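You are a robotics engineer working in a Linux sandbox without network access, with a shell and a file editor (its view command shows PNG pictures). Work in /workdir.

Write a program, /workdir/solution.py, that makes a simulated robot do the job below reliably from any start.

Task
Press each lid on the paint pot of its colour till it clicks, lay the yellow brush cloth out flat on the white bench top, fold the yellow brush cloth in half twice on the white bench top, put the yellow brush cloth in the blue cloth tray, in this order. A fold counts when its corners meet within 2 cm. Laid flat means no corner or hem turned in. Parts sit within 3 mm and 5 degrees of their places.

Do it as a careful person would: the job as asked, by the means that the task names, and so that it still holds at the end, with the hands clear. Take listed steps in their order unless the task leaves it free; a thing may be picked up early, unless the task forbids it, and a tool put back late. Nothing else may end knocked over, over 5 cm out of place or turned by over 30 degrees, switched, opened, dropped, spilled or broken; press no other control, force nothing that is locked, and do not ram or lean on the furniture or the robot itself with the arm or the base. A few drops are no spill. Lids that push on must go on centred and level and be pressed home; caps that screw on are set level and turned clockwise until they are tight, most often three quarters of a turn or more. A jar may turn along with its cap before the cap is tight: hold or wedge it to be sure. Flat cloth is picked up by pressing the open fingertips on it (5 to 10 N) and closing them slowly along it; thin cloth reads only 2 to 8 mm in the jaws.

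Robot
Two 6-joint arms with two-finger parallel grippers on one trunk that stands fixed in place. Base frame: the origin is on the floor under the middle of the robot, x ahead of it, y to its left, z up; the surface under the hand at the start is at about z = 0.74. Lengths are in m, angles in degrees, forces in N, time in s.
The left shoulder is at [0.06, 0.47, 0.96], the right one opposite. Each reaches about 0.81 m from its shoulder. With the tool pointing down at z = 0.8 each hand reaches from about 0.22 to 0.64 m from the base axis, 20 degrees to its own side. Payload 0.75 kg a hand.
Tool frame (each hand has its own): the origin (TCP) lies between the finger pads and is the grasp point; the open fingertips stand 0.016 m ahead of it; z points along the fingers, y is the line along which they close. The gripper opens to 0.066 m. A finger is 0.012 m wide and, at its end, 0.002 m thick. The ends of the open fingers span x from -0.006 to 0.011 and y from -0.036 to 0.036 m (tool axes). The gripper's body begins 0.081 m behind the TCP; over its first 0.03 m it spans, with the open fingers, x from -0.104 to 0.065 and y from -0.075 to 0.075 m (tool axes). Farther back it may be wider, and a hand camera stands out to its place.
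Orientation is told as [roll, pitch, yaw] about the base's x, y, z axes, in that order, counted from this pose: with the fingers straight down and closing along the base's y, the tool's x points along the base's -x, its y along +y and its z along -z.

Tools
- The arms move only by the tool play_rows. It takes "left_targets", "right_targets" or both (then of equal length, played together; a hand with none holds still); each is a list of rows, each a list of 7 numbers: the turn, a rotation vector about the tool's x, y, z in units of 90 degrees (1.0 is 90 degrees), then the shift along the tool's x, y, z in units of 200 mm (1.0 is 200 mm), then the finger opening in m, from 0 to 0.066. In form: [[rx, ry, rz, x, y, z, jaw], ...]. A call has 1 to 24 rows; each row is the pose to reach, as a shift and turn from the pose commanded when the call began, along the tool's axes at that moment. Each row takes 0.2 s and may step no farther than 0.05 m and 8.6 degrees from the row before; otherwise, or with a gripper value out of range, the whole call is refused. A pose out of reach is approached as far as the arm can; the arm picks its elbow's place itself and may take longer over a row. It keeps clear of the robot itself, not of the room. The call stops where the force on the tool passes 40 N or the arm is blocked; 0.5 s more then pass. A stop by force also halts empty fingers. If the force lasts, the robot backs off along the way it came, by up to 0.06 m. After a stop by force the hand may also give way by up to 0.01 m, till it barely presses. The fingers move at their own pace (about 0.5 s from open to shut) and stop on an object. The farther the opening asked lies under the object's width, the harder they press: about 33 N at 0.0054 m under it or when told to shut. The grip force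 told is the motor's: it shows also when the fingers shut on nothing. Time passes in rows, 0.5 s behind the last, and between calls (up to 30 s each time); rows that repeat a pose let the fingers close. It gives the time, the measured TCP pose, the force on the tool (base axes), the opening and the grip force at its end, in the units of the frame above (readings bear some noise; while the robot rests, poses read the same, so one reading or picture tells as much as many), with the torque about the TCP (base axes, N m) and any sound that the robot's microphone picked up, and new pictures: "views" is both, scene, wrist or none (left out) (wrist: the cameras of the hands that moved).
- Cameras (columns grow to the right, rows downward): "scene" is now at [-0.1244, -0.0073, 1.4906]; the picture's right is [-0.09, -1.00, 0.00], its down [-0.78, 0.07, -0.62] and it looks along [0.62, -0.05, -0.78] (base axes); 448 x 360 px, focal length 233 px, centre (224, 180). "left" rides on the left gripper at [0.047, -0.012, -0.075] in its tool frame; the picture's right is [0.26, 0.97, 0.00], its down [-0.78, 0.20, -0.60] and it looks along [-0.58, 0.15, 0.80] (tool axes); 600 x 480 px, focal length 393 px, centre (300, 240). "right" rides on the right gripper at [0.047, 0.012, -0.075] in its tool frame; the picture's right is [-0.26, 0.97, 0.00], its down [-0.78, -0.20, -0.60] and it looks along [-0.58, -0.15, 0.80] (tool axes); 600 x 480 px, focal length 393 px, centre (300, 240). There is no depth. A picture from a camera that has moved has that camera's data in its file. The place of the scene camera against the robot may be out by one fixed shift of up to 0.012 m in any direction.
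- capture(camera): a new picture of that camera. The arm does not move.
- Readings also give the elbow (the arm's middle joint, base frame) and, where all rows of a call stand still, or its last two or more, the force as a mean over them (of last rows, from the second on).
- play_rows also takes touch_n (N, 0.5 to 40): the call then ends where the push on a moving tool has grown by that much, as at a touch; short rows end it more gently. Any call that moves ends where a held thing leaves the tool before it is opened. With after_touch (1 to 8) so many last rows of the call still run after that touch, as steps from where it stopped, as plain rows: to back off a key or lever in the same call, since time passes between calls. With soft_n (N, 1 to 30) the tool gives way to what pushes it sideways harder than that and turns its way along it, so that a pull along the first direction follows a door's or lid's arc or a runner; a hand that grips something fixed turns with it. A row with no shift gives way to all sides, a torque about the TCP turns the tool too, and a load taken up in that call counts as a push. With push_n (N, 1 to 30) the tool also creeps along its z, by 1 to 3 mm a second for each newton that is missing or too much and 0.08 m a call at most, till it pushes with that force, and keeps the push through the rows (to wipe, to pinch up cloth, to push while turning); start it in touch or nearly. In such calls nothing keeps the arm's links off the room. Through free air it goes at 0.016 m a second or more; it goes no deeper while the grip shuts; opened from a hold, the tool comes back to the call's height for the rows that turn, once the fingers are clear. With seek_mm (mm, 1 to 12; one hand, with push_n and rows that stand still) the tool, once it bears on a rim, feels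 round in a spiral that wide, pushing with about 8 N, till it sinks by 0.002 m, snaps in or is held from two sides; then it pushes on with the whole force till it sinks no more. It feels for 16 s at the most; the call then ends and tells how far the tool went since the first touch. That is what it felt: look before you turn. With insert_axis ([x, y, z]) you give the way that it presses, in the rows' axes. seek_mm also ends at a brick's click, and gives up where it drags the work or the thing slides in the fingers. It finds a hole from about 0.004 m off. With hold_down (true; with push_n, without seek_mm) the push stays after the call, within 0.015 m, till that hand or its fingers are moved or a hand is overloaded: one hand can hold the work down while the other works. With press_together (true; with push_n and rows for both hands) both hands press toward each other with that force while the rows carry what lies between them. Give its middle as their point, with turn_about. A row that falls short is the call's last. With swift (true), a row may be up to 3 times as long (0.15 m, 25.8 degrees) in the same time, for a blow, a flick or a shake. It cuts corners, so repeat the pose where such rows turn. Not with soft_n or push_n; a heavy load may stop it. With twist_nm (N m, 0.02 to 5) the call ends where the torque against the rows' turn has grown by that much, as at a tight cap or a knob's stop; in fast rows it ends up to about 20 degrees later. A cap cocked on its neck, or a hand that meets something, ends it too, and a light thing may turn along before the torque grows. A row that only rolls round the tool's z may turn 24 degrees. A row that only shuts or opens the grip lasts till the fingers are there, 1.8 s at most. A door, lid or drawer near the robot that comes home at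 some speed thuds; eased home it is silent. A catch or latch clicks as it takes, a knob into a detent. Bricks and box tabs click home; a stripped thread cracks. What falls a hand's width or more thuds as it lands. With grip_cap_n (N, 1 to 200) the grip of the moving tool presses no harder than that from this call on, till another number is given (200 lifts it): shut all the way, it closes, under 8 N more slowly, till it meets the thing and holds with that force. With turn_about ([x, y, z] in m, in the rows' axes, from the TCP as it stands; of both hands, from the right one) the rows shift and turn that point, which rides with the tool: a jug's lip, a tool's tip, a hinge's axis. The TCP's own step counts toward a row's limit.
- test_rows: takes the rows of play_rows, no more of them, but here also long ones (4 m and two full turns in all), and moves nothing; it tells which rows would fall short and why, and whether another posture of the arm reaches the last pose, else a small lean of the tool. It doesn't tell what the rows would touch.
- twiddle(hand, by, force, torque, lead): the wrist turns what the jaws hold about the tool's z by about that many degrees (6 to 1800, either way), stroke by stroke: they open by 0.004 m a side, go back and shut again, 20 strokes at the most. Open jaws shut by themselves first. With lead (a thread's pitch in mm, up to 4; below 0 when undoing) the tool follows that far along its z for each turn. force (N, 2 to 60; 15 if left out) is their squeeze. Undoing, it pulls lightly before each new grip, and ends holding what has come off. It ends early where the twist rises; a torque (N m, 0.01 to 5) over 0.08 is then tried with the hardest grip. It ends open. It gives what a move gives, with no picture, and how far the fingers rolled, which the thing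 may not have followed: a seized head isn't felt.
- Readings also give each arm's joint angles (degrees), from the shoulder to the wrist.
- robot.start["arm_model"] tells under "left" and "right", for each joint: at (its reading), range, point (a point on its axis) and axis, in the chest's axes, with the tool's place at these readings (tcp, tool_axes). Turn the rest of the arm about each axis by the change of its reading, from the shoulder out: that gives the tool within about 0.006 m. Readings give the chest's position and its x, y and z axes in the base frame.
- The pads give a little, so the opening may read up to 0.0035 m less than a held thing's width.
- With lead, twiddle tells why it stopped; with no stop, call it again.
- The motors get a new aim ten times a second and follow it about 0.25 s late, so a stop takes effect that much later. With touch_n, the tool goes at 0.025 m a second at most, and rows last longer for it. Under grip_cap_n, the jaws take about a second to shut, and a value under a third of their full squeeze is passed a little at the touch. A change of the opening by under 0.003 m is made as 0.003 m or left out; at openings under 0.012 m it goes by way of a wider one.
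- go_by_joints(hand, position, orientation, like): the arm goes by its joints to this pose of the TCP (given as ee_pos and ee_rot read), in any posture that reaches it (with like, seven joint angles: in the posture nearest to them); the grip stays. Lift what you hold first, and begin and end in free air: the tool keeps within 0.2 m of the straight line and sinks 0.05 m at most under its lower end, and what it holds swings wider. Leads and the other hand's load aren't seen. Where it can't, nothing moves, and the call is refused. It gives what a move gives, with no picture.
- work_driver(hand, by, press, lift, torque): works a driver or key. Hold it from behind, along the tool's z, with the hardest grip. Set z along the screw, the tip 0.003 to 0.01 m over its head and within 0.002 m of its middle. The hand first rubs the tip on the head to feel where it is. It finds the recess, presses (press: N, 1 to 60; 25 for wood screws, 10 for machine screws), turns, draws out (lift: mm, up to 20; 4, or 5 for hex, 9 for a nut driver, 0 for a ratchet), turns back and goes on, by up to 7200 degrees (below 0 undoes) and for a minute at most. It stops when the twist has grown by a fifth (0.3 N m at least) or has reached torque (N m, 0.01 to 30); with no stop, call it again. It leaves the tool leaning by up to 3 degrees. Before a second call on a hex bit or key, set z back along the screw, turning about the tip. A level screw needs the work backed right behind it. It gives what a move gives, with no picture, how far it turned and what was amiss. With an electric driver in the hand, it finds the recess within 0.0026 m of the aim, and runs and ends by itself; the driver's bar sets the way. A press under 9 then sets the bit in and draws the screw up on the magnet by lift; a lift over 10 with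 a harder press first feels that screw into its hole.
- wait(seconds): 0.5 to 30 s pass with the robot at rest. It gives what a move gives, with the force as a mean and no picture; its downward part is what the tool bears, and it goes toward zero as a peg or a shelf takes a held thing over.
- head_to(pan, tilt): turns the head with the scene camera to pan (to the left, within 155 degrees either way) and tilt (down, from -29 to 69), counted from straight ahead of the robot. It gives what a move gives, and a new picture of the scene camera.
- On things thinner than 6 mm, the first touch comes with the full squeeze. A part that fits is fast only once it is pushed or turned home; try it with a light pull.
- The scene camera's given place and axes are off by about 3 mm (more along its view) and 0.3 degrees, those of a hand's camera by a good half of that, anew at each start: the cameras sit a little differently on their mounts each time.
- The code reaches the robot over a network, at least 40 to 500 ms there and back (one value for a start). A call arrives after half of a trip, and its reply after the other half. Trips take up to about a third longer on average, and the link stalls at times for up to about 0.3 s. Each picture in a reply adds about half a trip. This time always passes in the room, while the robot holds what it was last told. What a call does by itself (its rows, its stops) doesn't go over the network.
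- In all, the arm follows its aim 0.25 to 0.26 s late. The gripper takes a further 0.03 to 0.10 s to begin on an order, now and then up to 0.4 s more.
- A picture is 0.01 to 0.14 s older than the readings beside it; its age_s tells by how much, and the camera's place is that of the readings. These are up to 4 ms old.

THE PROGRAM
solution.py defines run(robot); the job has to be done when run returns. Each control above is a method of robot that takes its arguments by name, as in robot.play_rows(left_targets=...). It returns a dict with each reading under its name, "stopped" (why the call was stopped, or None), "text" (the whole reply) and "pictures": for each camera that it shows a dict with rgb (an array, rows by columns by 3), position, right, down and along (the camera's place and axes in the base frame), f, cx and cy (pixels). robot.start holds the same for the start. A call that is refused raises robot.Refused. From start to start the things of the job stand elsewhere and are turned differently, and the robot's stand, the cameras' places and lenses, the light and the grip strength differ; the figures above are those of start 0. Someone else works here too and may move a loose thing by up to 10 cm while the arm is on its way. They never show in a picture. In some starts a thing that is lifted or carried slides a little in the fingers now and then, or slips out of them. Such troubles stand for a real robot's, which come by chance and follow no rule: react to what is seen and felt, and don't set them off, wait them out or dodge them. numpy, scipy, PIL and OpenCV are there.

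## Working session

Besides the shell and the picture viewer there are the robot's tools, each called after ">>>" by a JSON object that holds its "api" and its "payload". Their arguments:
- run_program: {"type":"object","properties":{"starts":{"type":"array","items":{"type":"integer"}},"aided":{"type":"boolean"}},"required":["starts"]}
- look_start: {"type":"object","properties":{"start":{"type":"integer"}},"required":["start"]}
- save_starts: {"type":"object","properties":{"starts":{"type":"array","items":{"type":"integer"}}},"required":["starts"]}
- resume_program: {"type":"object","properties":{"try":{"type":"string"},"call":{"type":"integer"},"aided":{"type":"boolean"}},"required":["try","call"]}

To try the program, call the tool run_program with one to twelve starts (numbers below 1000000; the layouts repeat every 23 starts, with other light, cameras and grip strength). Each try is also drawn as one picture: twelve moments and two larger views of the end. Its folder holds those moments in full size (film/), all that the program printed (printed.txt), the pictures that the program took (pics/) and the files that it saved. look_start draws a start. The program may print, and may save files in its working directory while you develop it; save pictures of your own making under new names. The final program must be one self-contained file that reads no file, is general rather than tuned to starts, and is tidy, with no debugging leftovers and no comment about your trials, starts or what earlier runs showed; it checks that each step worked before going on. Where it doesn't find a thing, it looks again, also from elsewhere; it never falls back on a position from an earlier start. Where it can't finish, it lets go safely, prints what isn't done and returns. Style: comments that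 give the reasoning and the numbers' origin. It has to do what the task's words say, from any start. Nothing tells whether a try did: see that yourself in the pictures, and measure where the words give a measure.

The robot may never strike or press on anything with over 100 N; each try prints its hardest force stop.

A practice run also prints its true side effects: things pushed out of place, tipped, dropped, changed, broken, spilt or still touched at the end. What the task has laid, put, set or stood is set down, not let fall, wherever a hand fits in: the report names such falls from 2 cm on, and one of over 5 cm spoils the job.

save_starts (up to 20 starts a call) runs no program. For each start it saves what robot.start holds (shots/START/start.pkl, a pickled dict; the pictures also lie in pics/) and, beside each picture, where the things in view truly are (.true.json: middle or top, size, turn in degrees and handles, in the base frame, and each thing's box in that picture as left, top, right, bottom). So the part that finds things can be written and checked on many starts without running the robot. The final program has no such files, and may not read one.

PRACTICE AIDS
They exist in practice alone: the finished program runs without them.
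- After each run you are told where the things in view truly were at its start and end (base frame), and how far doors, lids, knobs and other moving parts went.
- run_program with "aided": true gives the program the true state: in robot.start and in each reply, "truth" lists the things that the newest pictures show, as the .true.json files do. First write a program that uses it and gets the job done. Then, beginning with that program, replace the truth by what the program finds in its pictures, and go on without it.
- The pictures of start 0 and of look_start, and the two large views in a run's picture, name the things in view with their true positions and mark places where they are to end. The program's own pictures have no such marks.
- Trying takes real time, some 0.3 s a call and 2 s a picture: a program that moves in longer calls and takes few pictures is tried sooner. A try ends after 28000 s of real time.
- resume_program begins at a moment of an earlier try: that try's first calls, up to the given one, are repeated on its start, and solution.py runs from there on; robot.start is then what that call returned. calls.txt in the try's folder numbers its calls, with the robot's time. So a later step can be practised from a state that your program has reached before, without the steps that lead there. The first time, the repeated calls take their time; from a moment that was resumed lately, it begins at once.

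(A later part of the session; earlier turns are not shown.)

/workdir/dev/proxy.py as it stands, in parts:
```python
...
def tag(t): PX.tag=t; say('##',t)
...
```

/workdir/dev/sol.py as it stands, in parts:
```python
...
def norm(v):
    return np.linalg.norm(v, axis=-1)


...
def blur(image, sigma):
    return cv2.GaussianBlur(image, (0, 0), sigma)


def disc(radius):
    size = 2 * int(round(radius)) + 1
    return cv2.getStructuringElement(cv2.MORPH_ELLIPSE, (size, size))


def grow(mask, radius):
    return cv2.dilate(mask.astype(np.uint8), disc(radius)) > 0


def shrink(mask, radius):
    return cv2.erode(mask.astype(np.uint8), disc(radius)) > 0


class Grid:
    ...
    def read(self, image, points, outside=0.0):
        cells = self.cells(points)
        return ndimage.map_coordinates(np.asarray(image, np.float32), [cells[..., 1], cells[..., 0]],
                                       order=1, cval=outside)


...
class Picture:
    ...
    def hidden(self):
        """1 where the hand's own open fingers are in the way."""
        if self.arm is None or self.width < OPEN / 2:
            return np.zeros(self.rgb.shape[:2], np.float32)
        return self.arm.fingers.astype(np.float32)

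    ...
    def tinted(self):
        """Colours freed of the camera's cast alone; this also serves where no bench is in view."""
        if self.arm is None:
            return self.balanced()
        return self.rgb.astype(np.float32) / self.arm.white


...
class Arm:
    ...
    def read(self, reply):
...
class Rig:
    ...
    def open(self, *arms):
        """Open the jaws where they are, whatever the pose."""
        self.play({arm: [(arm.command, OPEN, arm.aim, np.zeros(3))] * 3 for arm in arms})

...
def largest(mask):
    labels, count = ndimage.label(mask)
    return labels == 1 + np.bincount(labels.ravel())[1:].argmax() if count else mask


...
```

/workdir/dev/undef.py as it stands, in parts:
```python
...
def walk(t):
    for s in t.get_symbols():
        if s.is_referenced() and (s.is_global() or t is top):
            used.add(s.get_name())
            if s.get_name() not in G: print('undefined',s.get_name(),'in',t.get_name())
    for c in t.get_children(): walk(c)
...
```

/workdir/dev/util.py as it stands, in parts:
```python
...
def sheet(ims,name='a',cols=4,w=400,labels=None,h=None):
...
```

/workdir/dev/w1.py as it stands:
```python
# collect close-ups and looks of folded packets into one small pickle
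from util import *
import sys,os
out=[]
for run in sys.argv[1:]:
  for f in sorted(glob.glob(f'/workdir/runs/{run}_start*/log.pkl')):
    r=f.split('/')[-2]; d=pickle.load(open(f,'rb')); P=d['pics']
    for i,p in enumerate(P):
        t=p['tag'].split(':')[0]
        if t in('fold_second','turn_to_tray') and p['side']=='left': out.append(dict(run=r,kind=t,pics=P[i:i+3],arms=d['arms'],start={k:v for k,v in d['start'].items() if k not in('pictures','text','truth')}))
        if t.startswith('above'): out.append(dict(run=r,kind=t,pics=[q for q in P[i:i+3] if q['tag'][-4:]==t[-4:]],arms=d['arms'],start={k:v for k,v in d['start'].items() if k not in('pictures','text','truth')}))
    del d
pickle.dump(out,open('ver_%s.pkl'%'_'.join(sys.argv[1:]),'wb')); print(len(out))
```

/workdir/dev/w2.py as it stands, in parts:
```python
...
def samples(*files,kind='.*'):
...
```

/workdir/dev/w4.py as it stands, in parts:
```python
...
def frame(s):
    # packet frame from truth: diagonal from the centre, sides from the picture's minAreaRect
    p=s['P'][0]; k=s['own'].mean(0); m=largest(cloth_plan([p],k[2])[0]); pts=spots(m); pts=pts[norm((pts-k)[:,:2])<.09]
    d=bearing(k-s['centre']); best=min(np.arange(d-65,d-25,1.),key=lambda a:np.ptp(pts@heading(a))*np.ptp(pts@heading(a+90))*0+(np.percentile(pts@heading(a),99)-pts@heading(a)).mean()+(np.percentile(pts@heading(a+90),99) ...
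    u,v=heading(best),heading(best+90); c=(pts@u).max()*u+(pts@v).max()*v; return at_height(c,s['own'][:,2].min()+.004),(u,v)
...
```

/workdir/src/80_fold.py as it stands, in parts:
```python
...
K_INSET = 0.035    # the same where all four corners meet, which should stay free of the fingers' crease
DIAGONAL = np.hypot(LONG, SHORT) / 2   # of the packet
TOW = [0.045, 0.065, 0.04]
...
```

```bash
cd /workdir && sed -i 's/\bDIAGONAL\b/PACKET_SPAN/g; s/# of the packet$/# the diagonal of the folded cloth/' src/80_fold.py && grep -n PACKET_SPAN src/80_fold.py && python3 - <<'EOF'
import ast,collections,glob
src=''.join(open(f).read() for f in sorted(glob.glob('/workdir/src/*.py'))); N=collections.Counter()
for n in ast.parse(src).body:
    if isinstance(n,(ast.FunctionDef,ast.ClassDef)): N[n.name]+=1
    elif isinstance(n,ast.Assign):
        for t in n.targets:
            for x in ast.walk(t):
                if isinstance(x,ast.Name): N[x.id]+=1
print('duplicates',[k for k,v in N.items() if v>1])
EOF
cat >> dev/undef.py <<'EOF'
import ast,collections,glob
N=collections.Counter()
for n in ast.parse(''.join(open(f).read() for f in sorted(glob.glob('/workdir/src/*.py')))).body:
    for k in ([n.name] if isinstance(n,(ast.FunctionDef,ast.ClassDef)) else [x.id for t in getattr(n,'targets',[]) for x in ast.walk(t) if isinstance(x,ast.Name)]): N[k]+=1
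if max(N.values())>1: print('DUPLICATES',[k for k,v in N.items() if v>1])
EOF
for s in 23 24 32 39 35; do echo "== $s"; grep -E "TRAY|SLIDE" runs/058_start$s/log.txt | sed -E 's/^\[[0-9]+ ([0-9]+)\/[0-9]+\]/\1/; s/ +/ /g; s/ open.*//' | cut -c1-135 | head -12; done; sed -n 1,12p runs/058_start32/calls.txt
```

```text
8:PACKET_SPAN = np.hypot(LONG, SHORT) / 2   # the diagonal of the folded cloth
184:    goal = entry - (PACKET_SPAN / 2 + 0.03) * way
199:    end = tray.middle + (PACKET_SPAN / 2 - pin + 0.005) * way
duplicates []
== 23
83 TRAY True [ 0.4661 -0.4446] yaw -25 2 true [0.457, -0.447] -26
83 SLIDE from [ 0.4661 -0.4446] -25 to [ 0.43 -0.4871] 40
112 TRAY True [ 0.4291 -0.4848] yaw 39 2 true [0.42, -0.486] 39
340 TRAY True [ 0.4293 -0.4848] yaw 39 2 true [0.42, -0.486] 39
== 24
103 TRAY True [ 0.459 -0.3772] yaw -13 2 true [0.461, -0.383] -13
103 SLIDE from [ 0.459 -0.3772] -13 to [ 0.43 -0.4871] 40
138 TRAY True [ 0.4284 -0.486 ] yaw 39 2 true [0.429, -0.49] 38
603 TRAY True [ 0.428 -0.4862] yaw 39 2 true [0.429, -0.49] 38
677 TRAY True [ 0.4281 -0.4858] yaw 39 2 true [0.429, -0.49] 38
677 INTRAY [209. 150.] yaw 28 inside 0.005 seams 2
686 SLIDE from [ 0.4281 -0.4858] 39 to [ 0.459 -0.3772] -13
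721 TRAY True [ 0.4565 -0.38 ] yaw -12 2 true [0.459, -0.386] -13
== 32
107 TRAY True [ 0.4187 -0.4139] yaw 4 2 true [0.421, -0.414] 5
107 SLIDE from [ 0.4187 -0.4139] 4 to [ 0.43 -0.4871] 40
141 TRAY True [ 0.4298 -0.4843] yaw 39 2 true [0.433, -0.483] 39
== 39
106 TRAY True [ 0.4344 -0.5049] yaw -15 2 true [0.439, -0.505] -14
106 SLIDE from [ 0.4344 -0.5049] -15 to [ 0.43 -0.4871] 40
140 TRAY True [ 0.4308 -0.4863] yaw 39 2 true [0.435, -0.486] 39
617 TRAY True [ 0.4307 -0.4864] yaw 39 2 true [0.435, -0.486] 39
== 35
110 TRAY True [ 0.4346 -0.3971] yaw 7 2 true [0.441, -0.393] 7
110 SLIDE from [ 0.4346 -0.3971] 7 to [ 0.43 -0.4871] 40
145 TRAY True [ 0.4293 -0.4845] yaw 39 2 true [0.436, -0.479] 39
555 TRAY True [ 0.4295 -0.4845] yaw 38 2 true [0.436, -0.479] 39
630 TRAY True [ 0.4295 -0.4847] yaw 38 2 true [0.436, -0.479] 39
630 INTRAY [203. 156.] yaw 44 inside 0.028 seams 160
639 SLIDE from [ 0.4295 -0.4847] 38 to [ 0.4346 -0.3971] 7
673 TRAY True [ 0.4338 -0.4022] yaw 8 2 true [0.44, -0.398] 8
1 1.3 s go_by_joints
2 3.9 s go_by_joints
3 5.6 s go_by_joints
4 7.0 s wait
5 7.4 s capture
6 9.7 s go_by_joints
7 11.1 s wait
8 11.4 s capture
9 13.2 s go_by_joints
10 14.6 s wait
11 14.9 s capture
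12 17.6 s go_by_joints
```

```bash
cd /workdir/dev && python3 w1.py 058 && cat > w5.py <<'EOF'
from w2 import *
import sys
S=list(samples(sys.argv[1],kind='above.*')); ims=[];lab=[]
for s in S:
    for p in s['P'][:2]:
        ims.append(p.rgb[:330,90:510]); lab.append('%s %s %.0f/%.0f'%(s['run'][9:],p.tag[5:],s['d2'],s['d3']))
sheet(ims,'a',6,320,lab)
EOF
python3 w5.py ver_058.pkl
```

```text
37
```

View /workdir/dev/a.png

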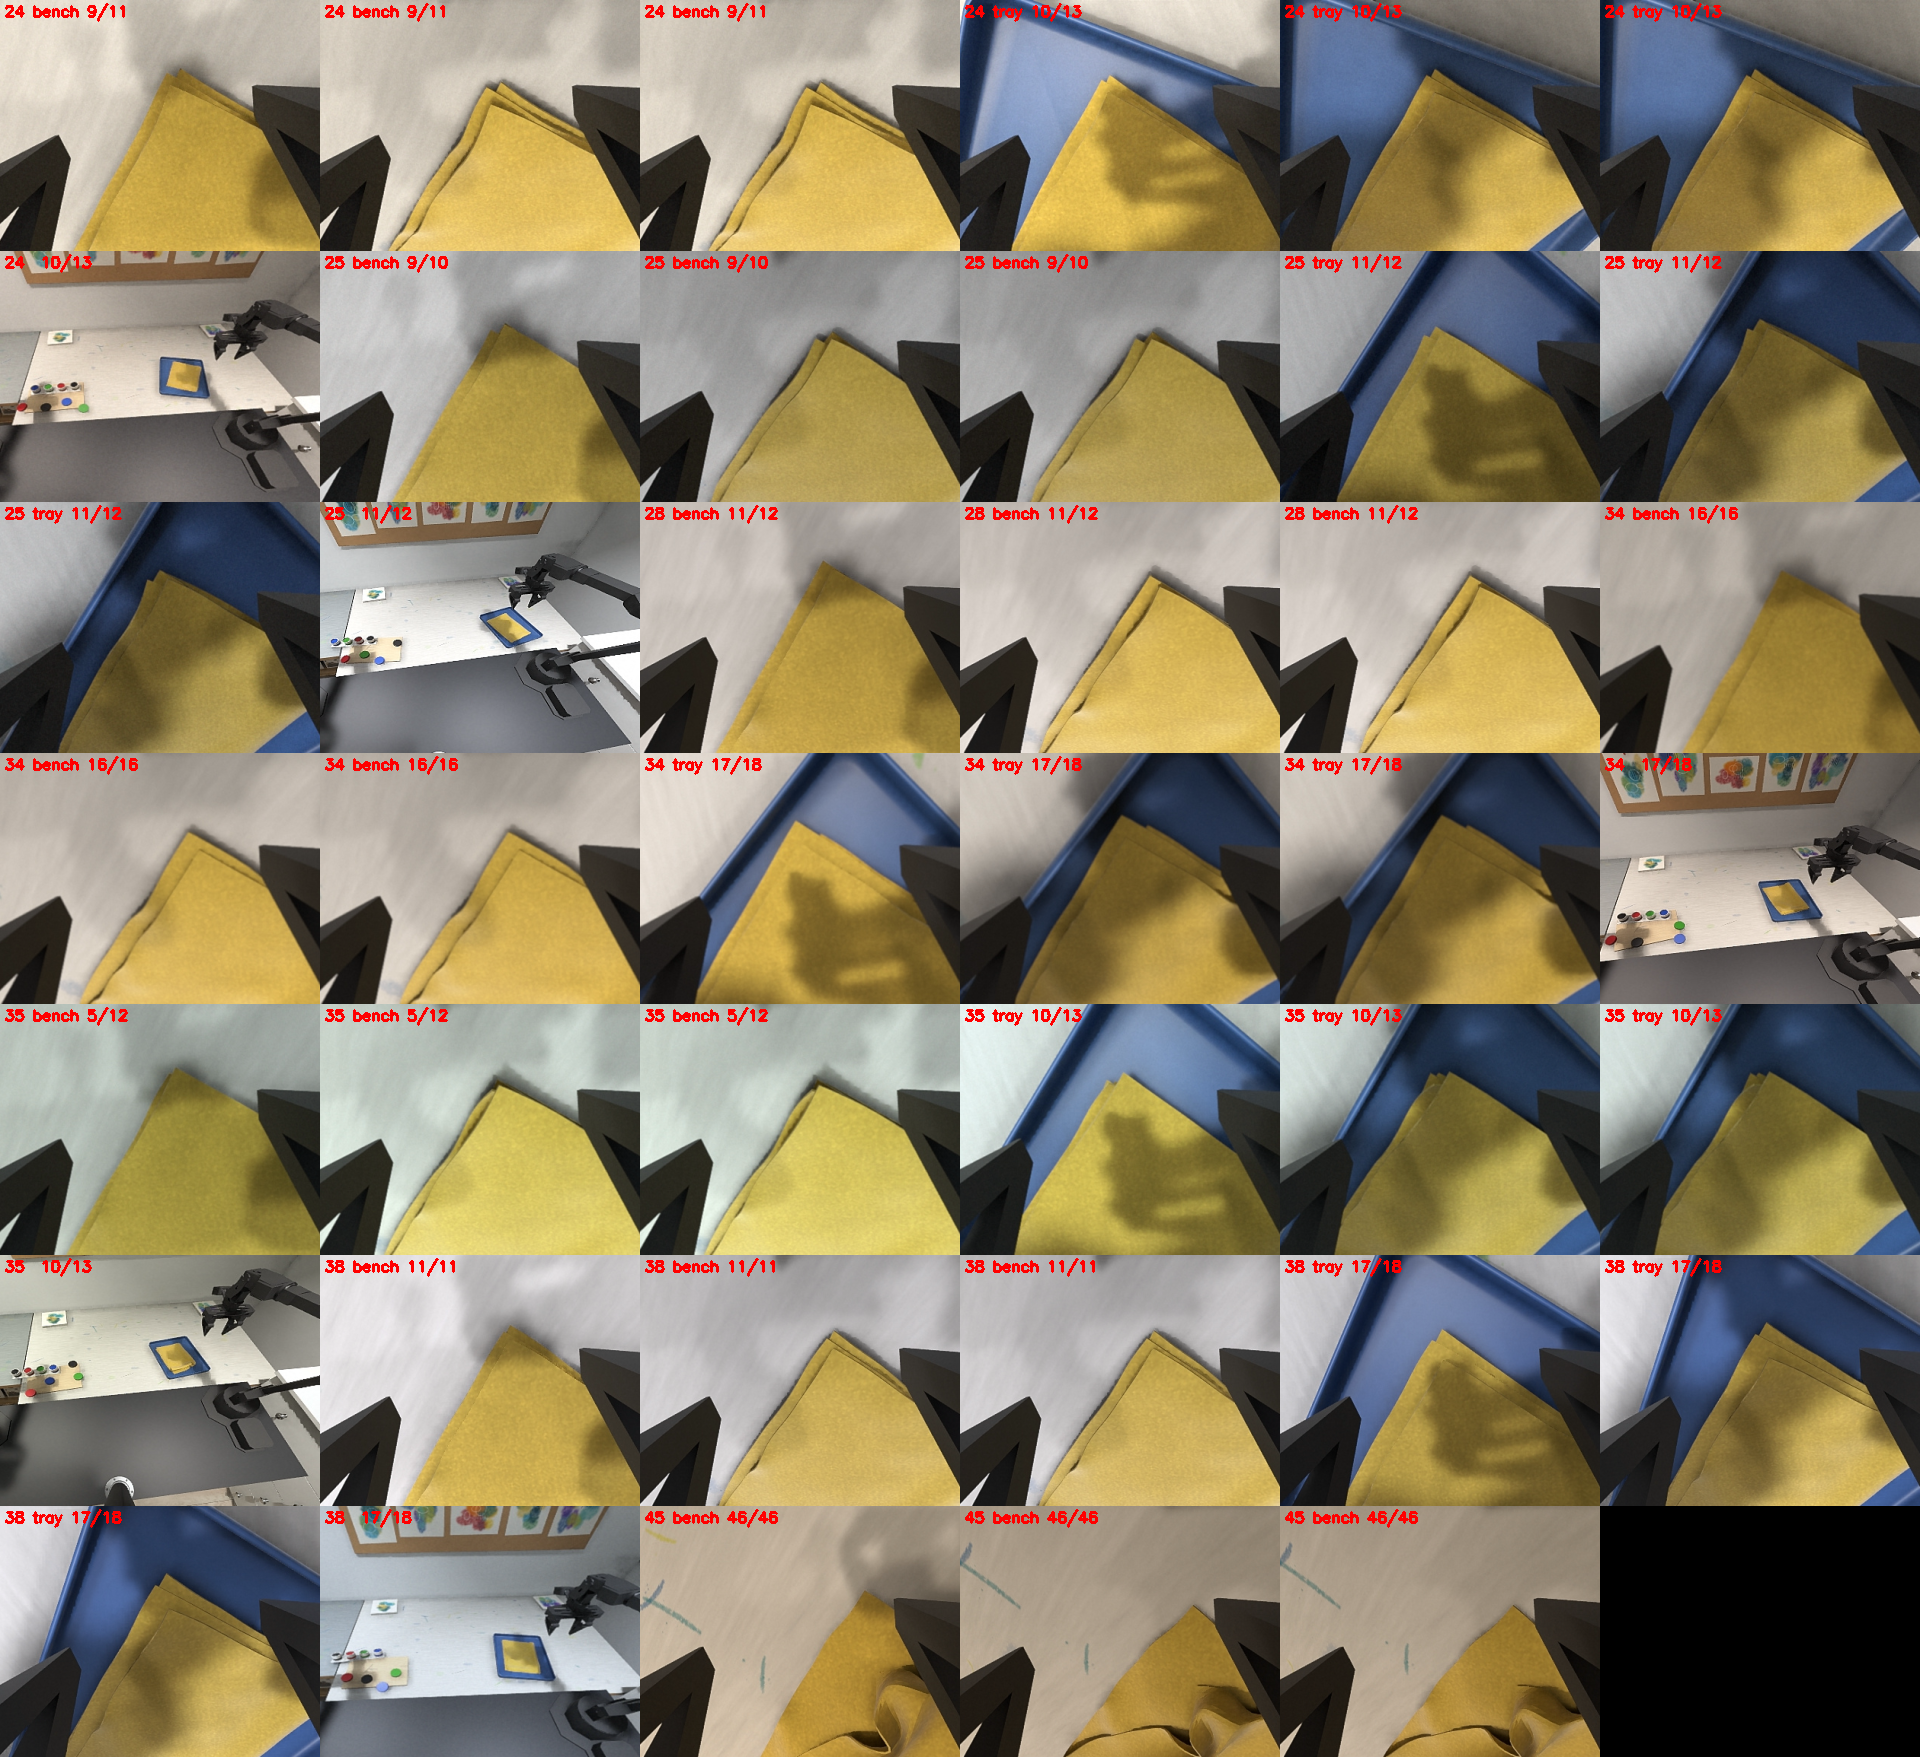

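```bash
cd /workdir/dev && cat > w6.py <<'EOF'
from w2 import *
from w4 import frame
import sys
STEP=.0004
def near_corner(picture,corner,sides):
    reach=np.arange(-0.06,0.02,STEP)
    pixels=picture.pixels(corner+reach[:,None,None]*sides[0]+reach[:,None]*sides[1]).astype(np.float32)
    red,green,blue=cv2.remap(picture.tinted(),pixels,None,cv2.INTER_LINEAR).transpose(2,0,1)
    free=shrink(cv2.remap(1-picture.hidden(),pixels,None,cv2.INTER_LINEAR)>.99,3)
    yellow=blur((np.minimum(red,green)-blue)/(np.maximum(red,green)+.03),1.2)
    cloth=ndimage.binary_fill_holes(grow(largest(shrink(yellow>.5*np.percentile(yellow,75),1)),1))
    return np.log(red+green+.05),cloth,free,np.dstack([red,green,blue])
def tips(cloth,free):
    circle=disc(7).astype(np.float32)
    share=np.where(cloth,cv2.filter2D((cloth|~free).astype(np.float32),-1,circle/circle.sum()),1)
    return np.argwhere((share==ndimage.minimum_filter(share,9))&(share<.41)&shrink(free,7))
def hem_depth(light,cloth,free,dbg):
    "lines run along axis 0; depth along axis 1"
    v=ndimage.gaussian_filter(light,(3,1.4),(0,2)); inner=shrink(cloth&free,5)
    noise=np.median(abs(v[inner])); lab,n=ndimage.label((v>max(K1*noise,K0))&inner,np.ones((3,3))); best=0
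    edge=np.percentile([np.flatnonzero(r).max() for r in cloth[cloth.any(1)][-75:]],80)
    for k,(rows,cols) in enumerate(ndimage.find_objects(lab),1):
        if rows.stop-rows.start>LEN and cols.stop-cols.start<.6*(rows.stop-rows.start) and rows.stop>75:
            dbg|=lab==k; best=max(best,edge-np.flatnonzero(lab[rows.stop-2]==k).mean())
    return best*STEP
K0,K1,LEN=.002,5,35
if __name__=='__main__':
  S=sorted(samples(*sys.argv[1].split(),kind=sys.argv[2]),key=lambda s:-s['d2']); ims=[];lab=[]
  for s in S:
    if s['d2']>60: continue
    c,w=frame(s); P=[p for p in s['P'] if p.side!='scene']
    if s['run'].startswith('058') and len(P)<2: continue
    L,M,Fr,im=near_corner(P[0],c,w); t=tips(M,Fr); sp=norm(t[:,None]-t).max()*STEP*1000 if len(t) else -1; out=[]
    for p in ([P[1]] if s['run'].startswith('058') else P[1:3]):
        L,M,Fr,im=near_corner(p,c,w); A=np.zeros(L.shape,bool); B=A.copy()
        d=hem_depth(L,M,Fr,A),hem_depth(L.T,M.T,Fr.T,B.T); out.append(np.round(np.array(d)*1000).astype(int).tolist())
        im=im*200; im[A]*=[1,.3,1]; im[B]*=[.3,1,1]
        ims.append(im); lab.append('%s %.0f/%.0f %.0f %s'%(s['run'][1:3]+s['run'][9:],s['d2'],s['d3'],sp,out[-1]))
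    print('%.0f/%.0f'%(s['d2'],s['d3']),round(sp),*out,end='; ')
  a=int(sys.argv[3]); sheet(ims[a:a+40],'a',8,236,lab[a:a+40])
EOF
python3 w6.py "ver_058.pkl" 'above.*' 0; cp a.png b.png; echo; python3 w6.py "ver_047_053.pkl" 'abovebench' 0; cp a.png c.png; echo; python3 w6.py "ver_047_053.pkl" 'abovetray' 0; python3 -c "
import cv2,numpy as np
cv2.imwrite('a.png',np.vstack([cv2.imread('b.png'),cv2.imread('c.png')[:472],cv2.imread('a.png')[:708]]))"
```

```text
46/46 0 [48, 0]; 17/18 -1 [0, 9]; 17/18 -1 [0, 0]; 17/18 -1 [6, 0]; 17/18 -1 [0, 0]; 16/16 0 [10, 7]; 11/12 8 [0, 0]; 11/12 8 [0, 0]; 11/12 0 [7, 0]; 11/11 0 [6, 8]; 10/13 10 [0, 0]; 10/13 10 [0, 0]; 10/13 -1 [4, 0]; 10/13 -1 [0, 0]; 9/10 10 [5, 0]; 9/11 7 [8, 12]; 5/12 0 [4, 0]; 
47/47 47 [5, 0] [0, 0]; 40/40 39 [9, 0] [9, 0]; 25/25 25 [8, 7] [0, 11]; 22/27 21 [13, 8] [3, 25]; 18/18 0 [24, 0] [20, 0]; 16/16 13 [10, 0] [0, 9]; 15/17 1 [9, 0] [0, 19]; 14/15 8 [13, 0] [0, 0]; 14/14 10 [15, 0] [8, 8]; 14/19 10 [25, 8] [16, 8]; 14/14 11 [11, 0] [9, 5]; 13/13 11 [12, 5] [7, 10]; 12/21 6 [27, 3] [19, 8]; 11/13 5 [13, 0] [8, 5]; 11/12 0 [8, 0] [5, 14]; 10/13 0 [18, 0] [11, 8]; 10/13 10 [13, 0] [10, 12]; 10/13 0 [14, 0] [10, 7]; 9/17 0 [16, 0] [7, 12]; 9/18 -1 [21, 0] [11, 9]; 9/10 0 [10, 0] [0, 4]; 9/20 1 [18, 5] [0, 4]; 9/13 0 [14, 0] [9, 10]; 9/12 1 [11, 0] [6, 8]; 8/13 8 [13, 7] [8, 12]; 8/13 0 [15, 0] [0, 2]; 7/13 0 [11, 0] [0, 9]; 
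56/56 42 [0, 54] [0, 52]; 53/53 49 [0, 14] [0, 18]; 49/49 48 [0, 40] [0, 30]; 40/46 30 [0, 25] [0, 29]; 39/42 37 [0, 34] [0, 41]; 38/39 40 [24, 31] [0, 26]; 30/30 30 [3, 24] [0, 31]; 28/29 28 [8, 22] [3, 29]; 27/29 23 [15, 15] [0, 23]; 26/26 25 [11, 19] [0, 23]; 24/25 12 [8, 24] [0, 31]; 21/22 21 [11, 14] [0, 18]; 21/23 21 [6, 13] [0, 19]; 20/20 20 [12, 14] [0, 17]; 19/20 12 [13, 6] [7, 12]; 18/24 18 [23, 12] [9, 19]; 16/18 0 [9, 0] [6, 23]; 15/21 13 [19, 15] [0, 28]; 11/15 10 [10, 7] [3, 19]; 
```

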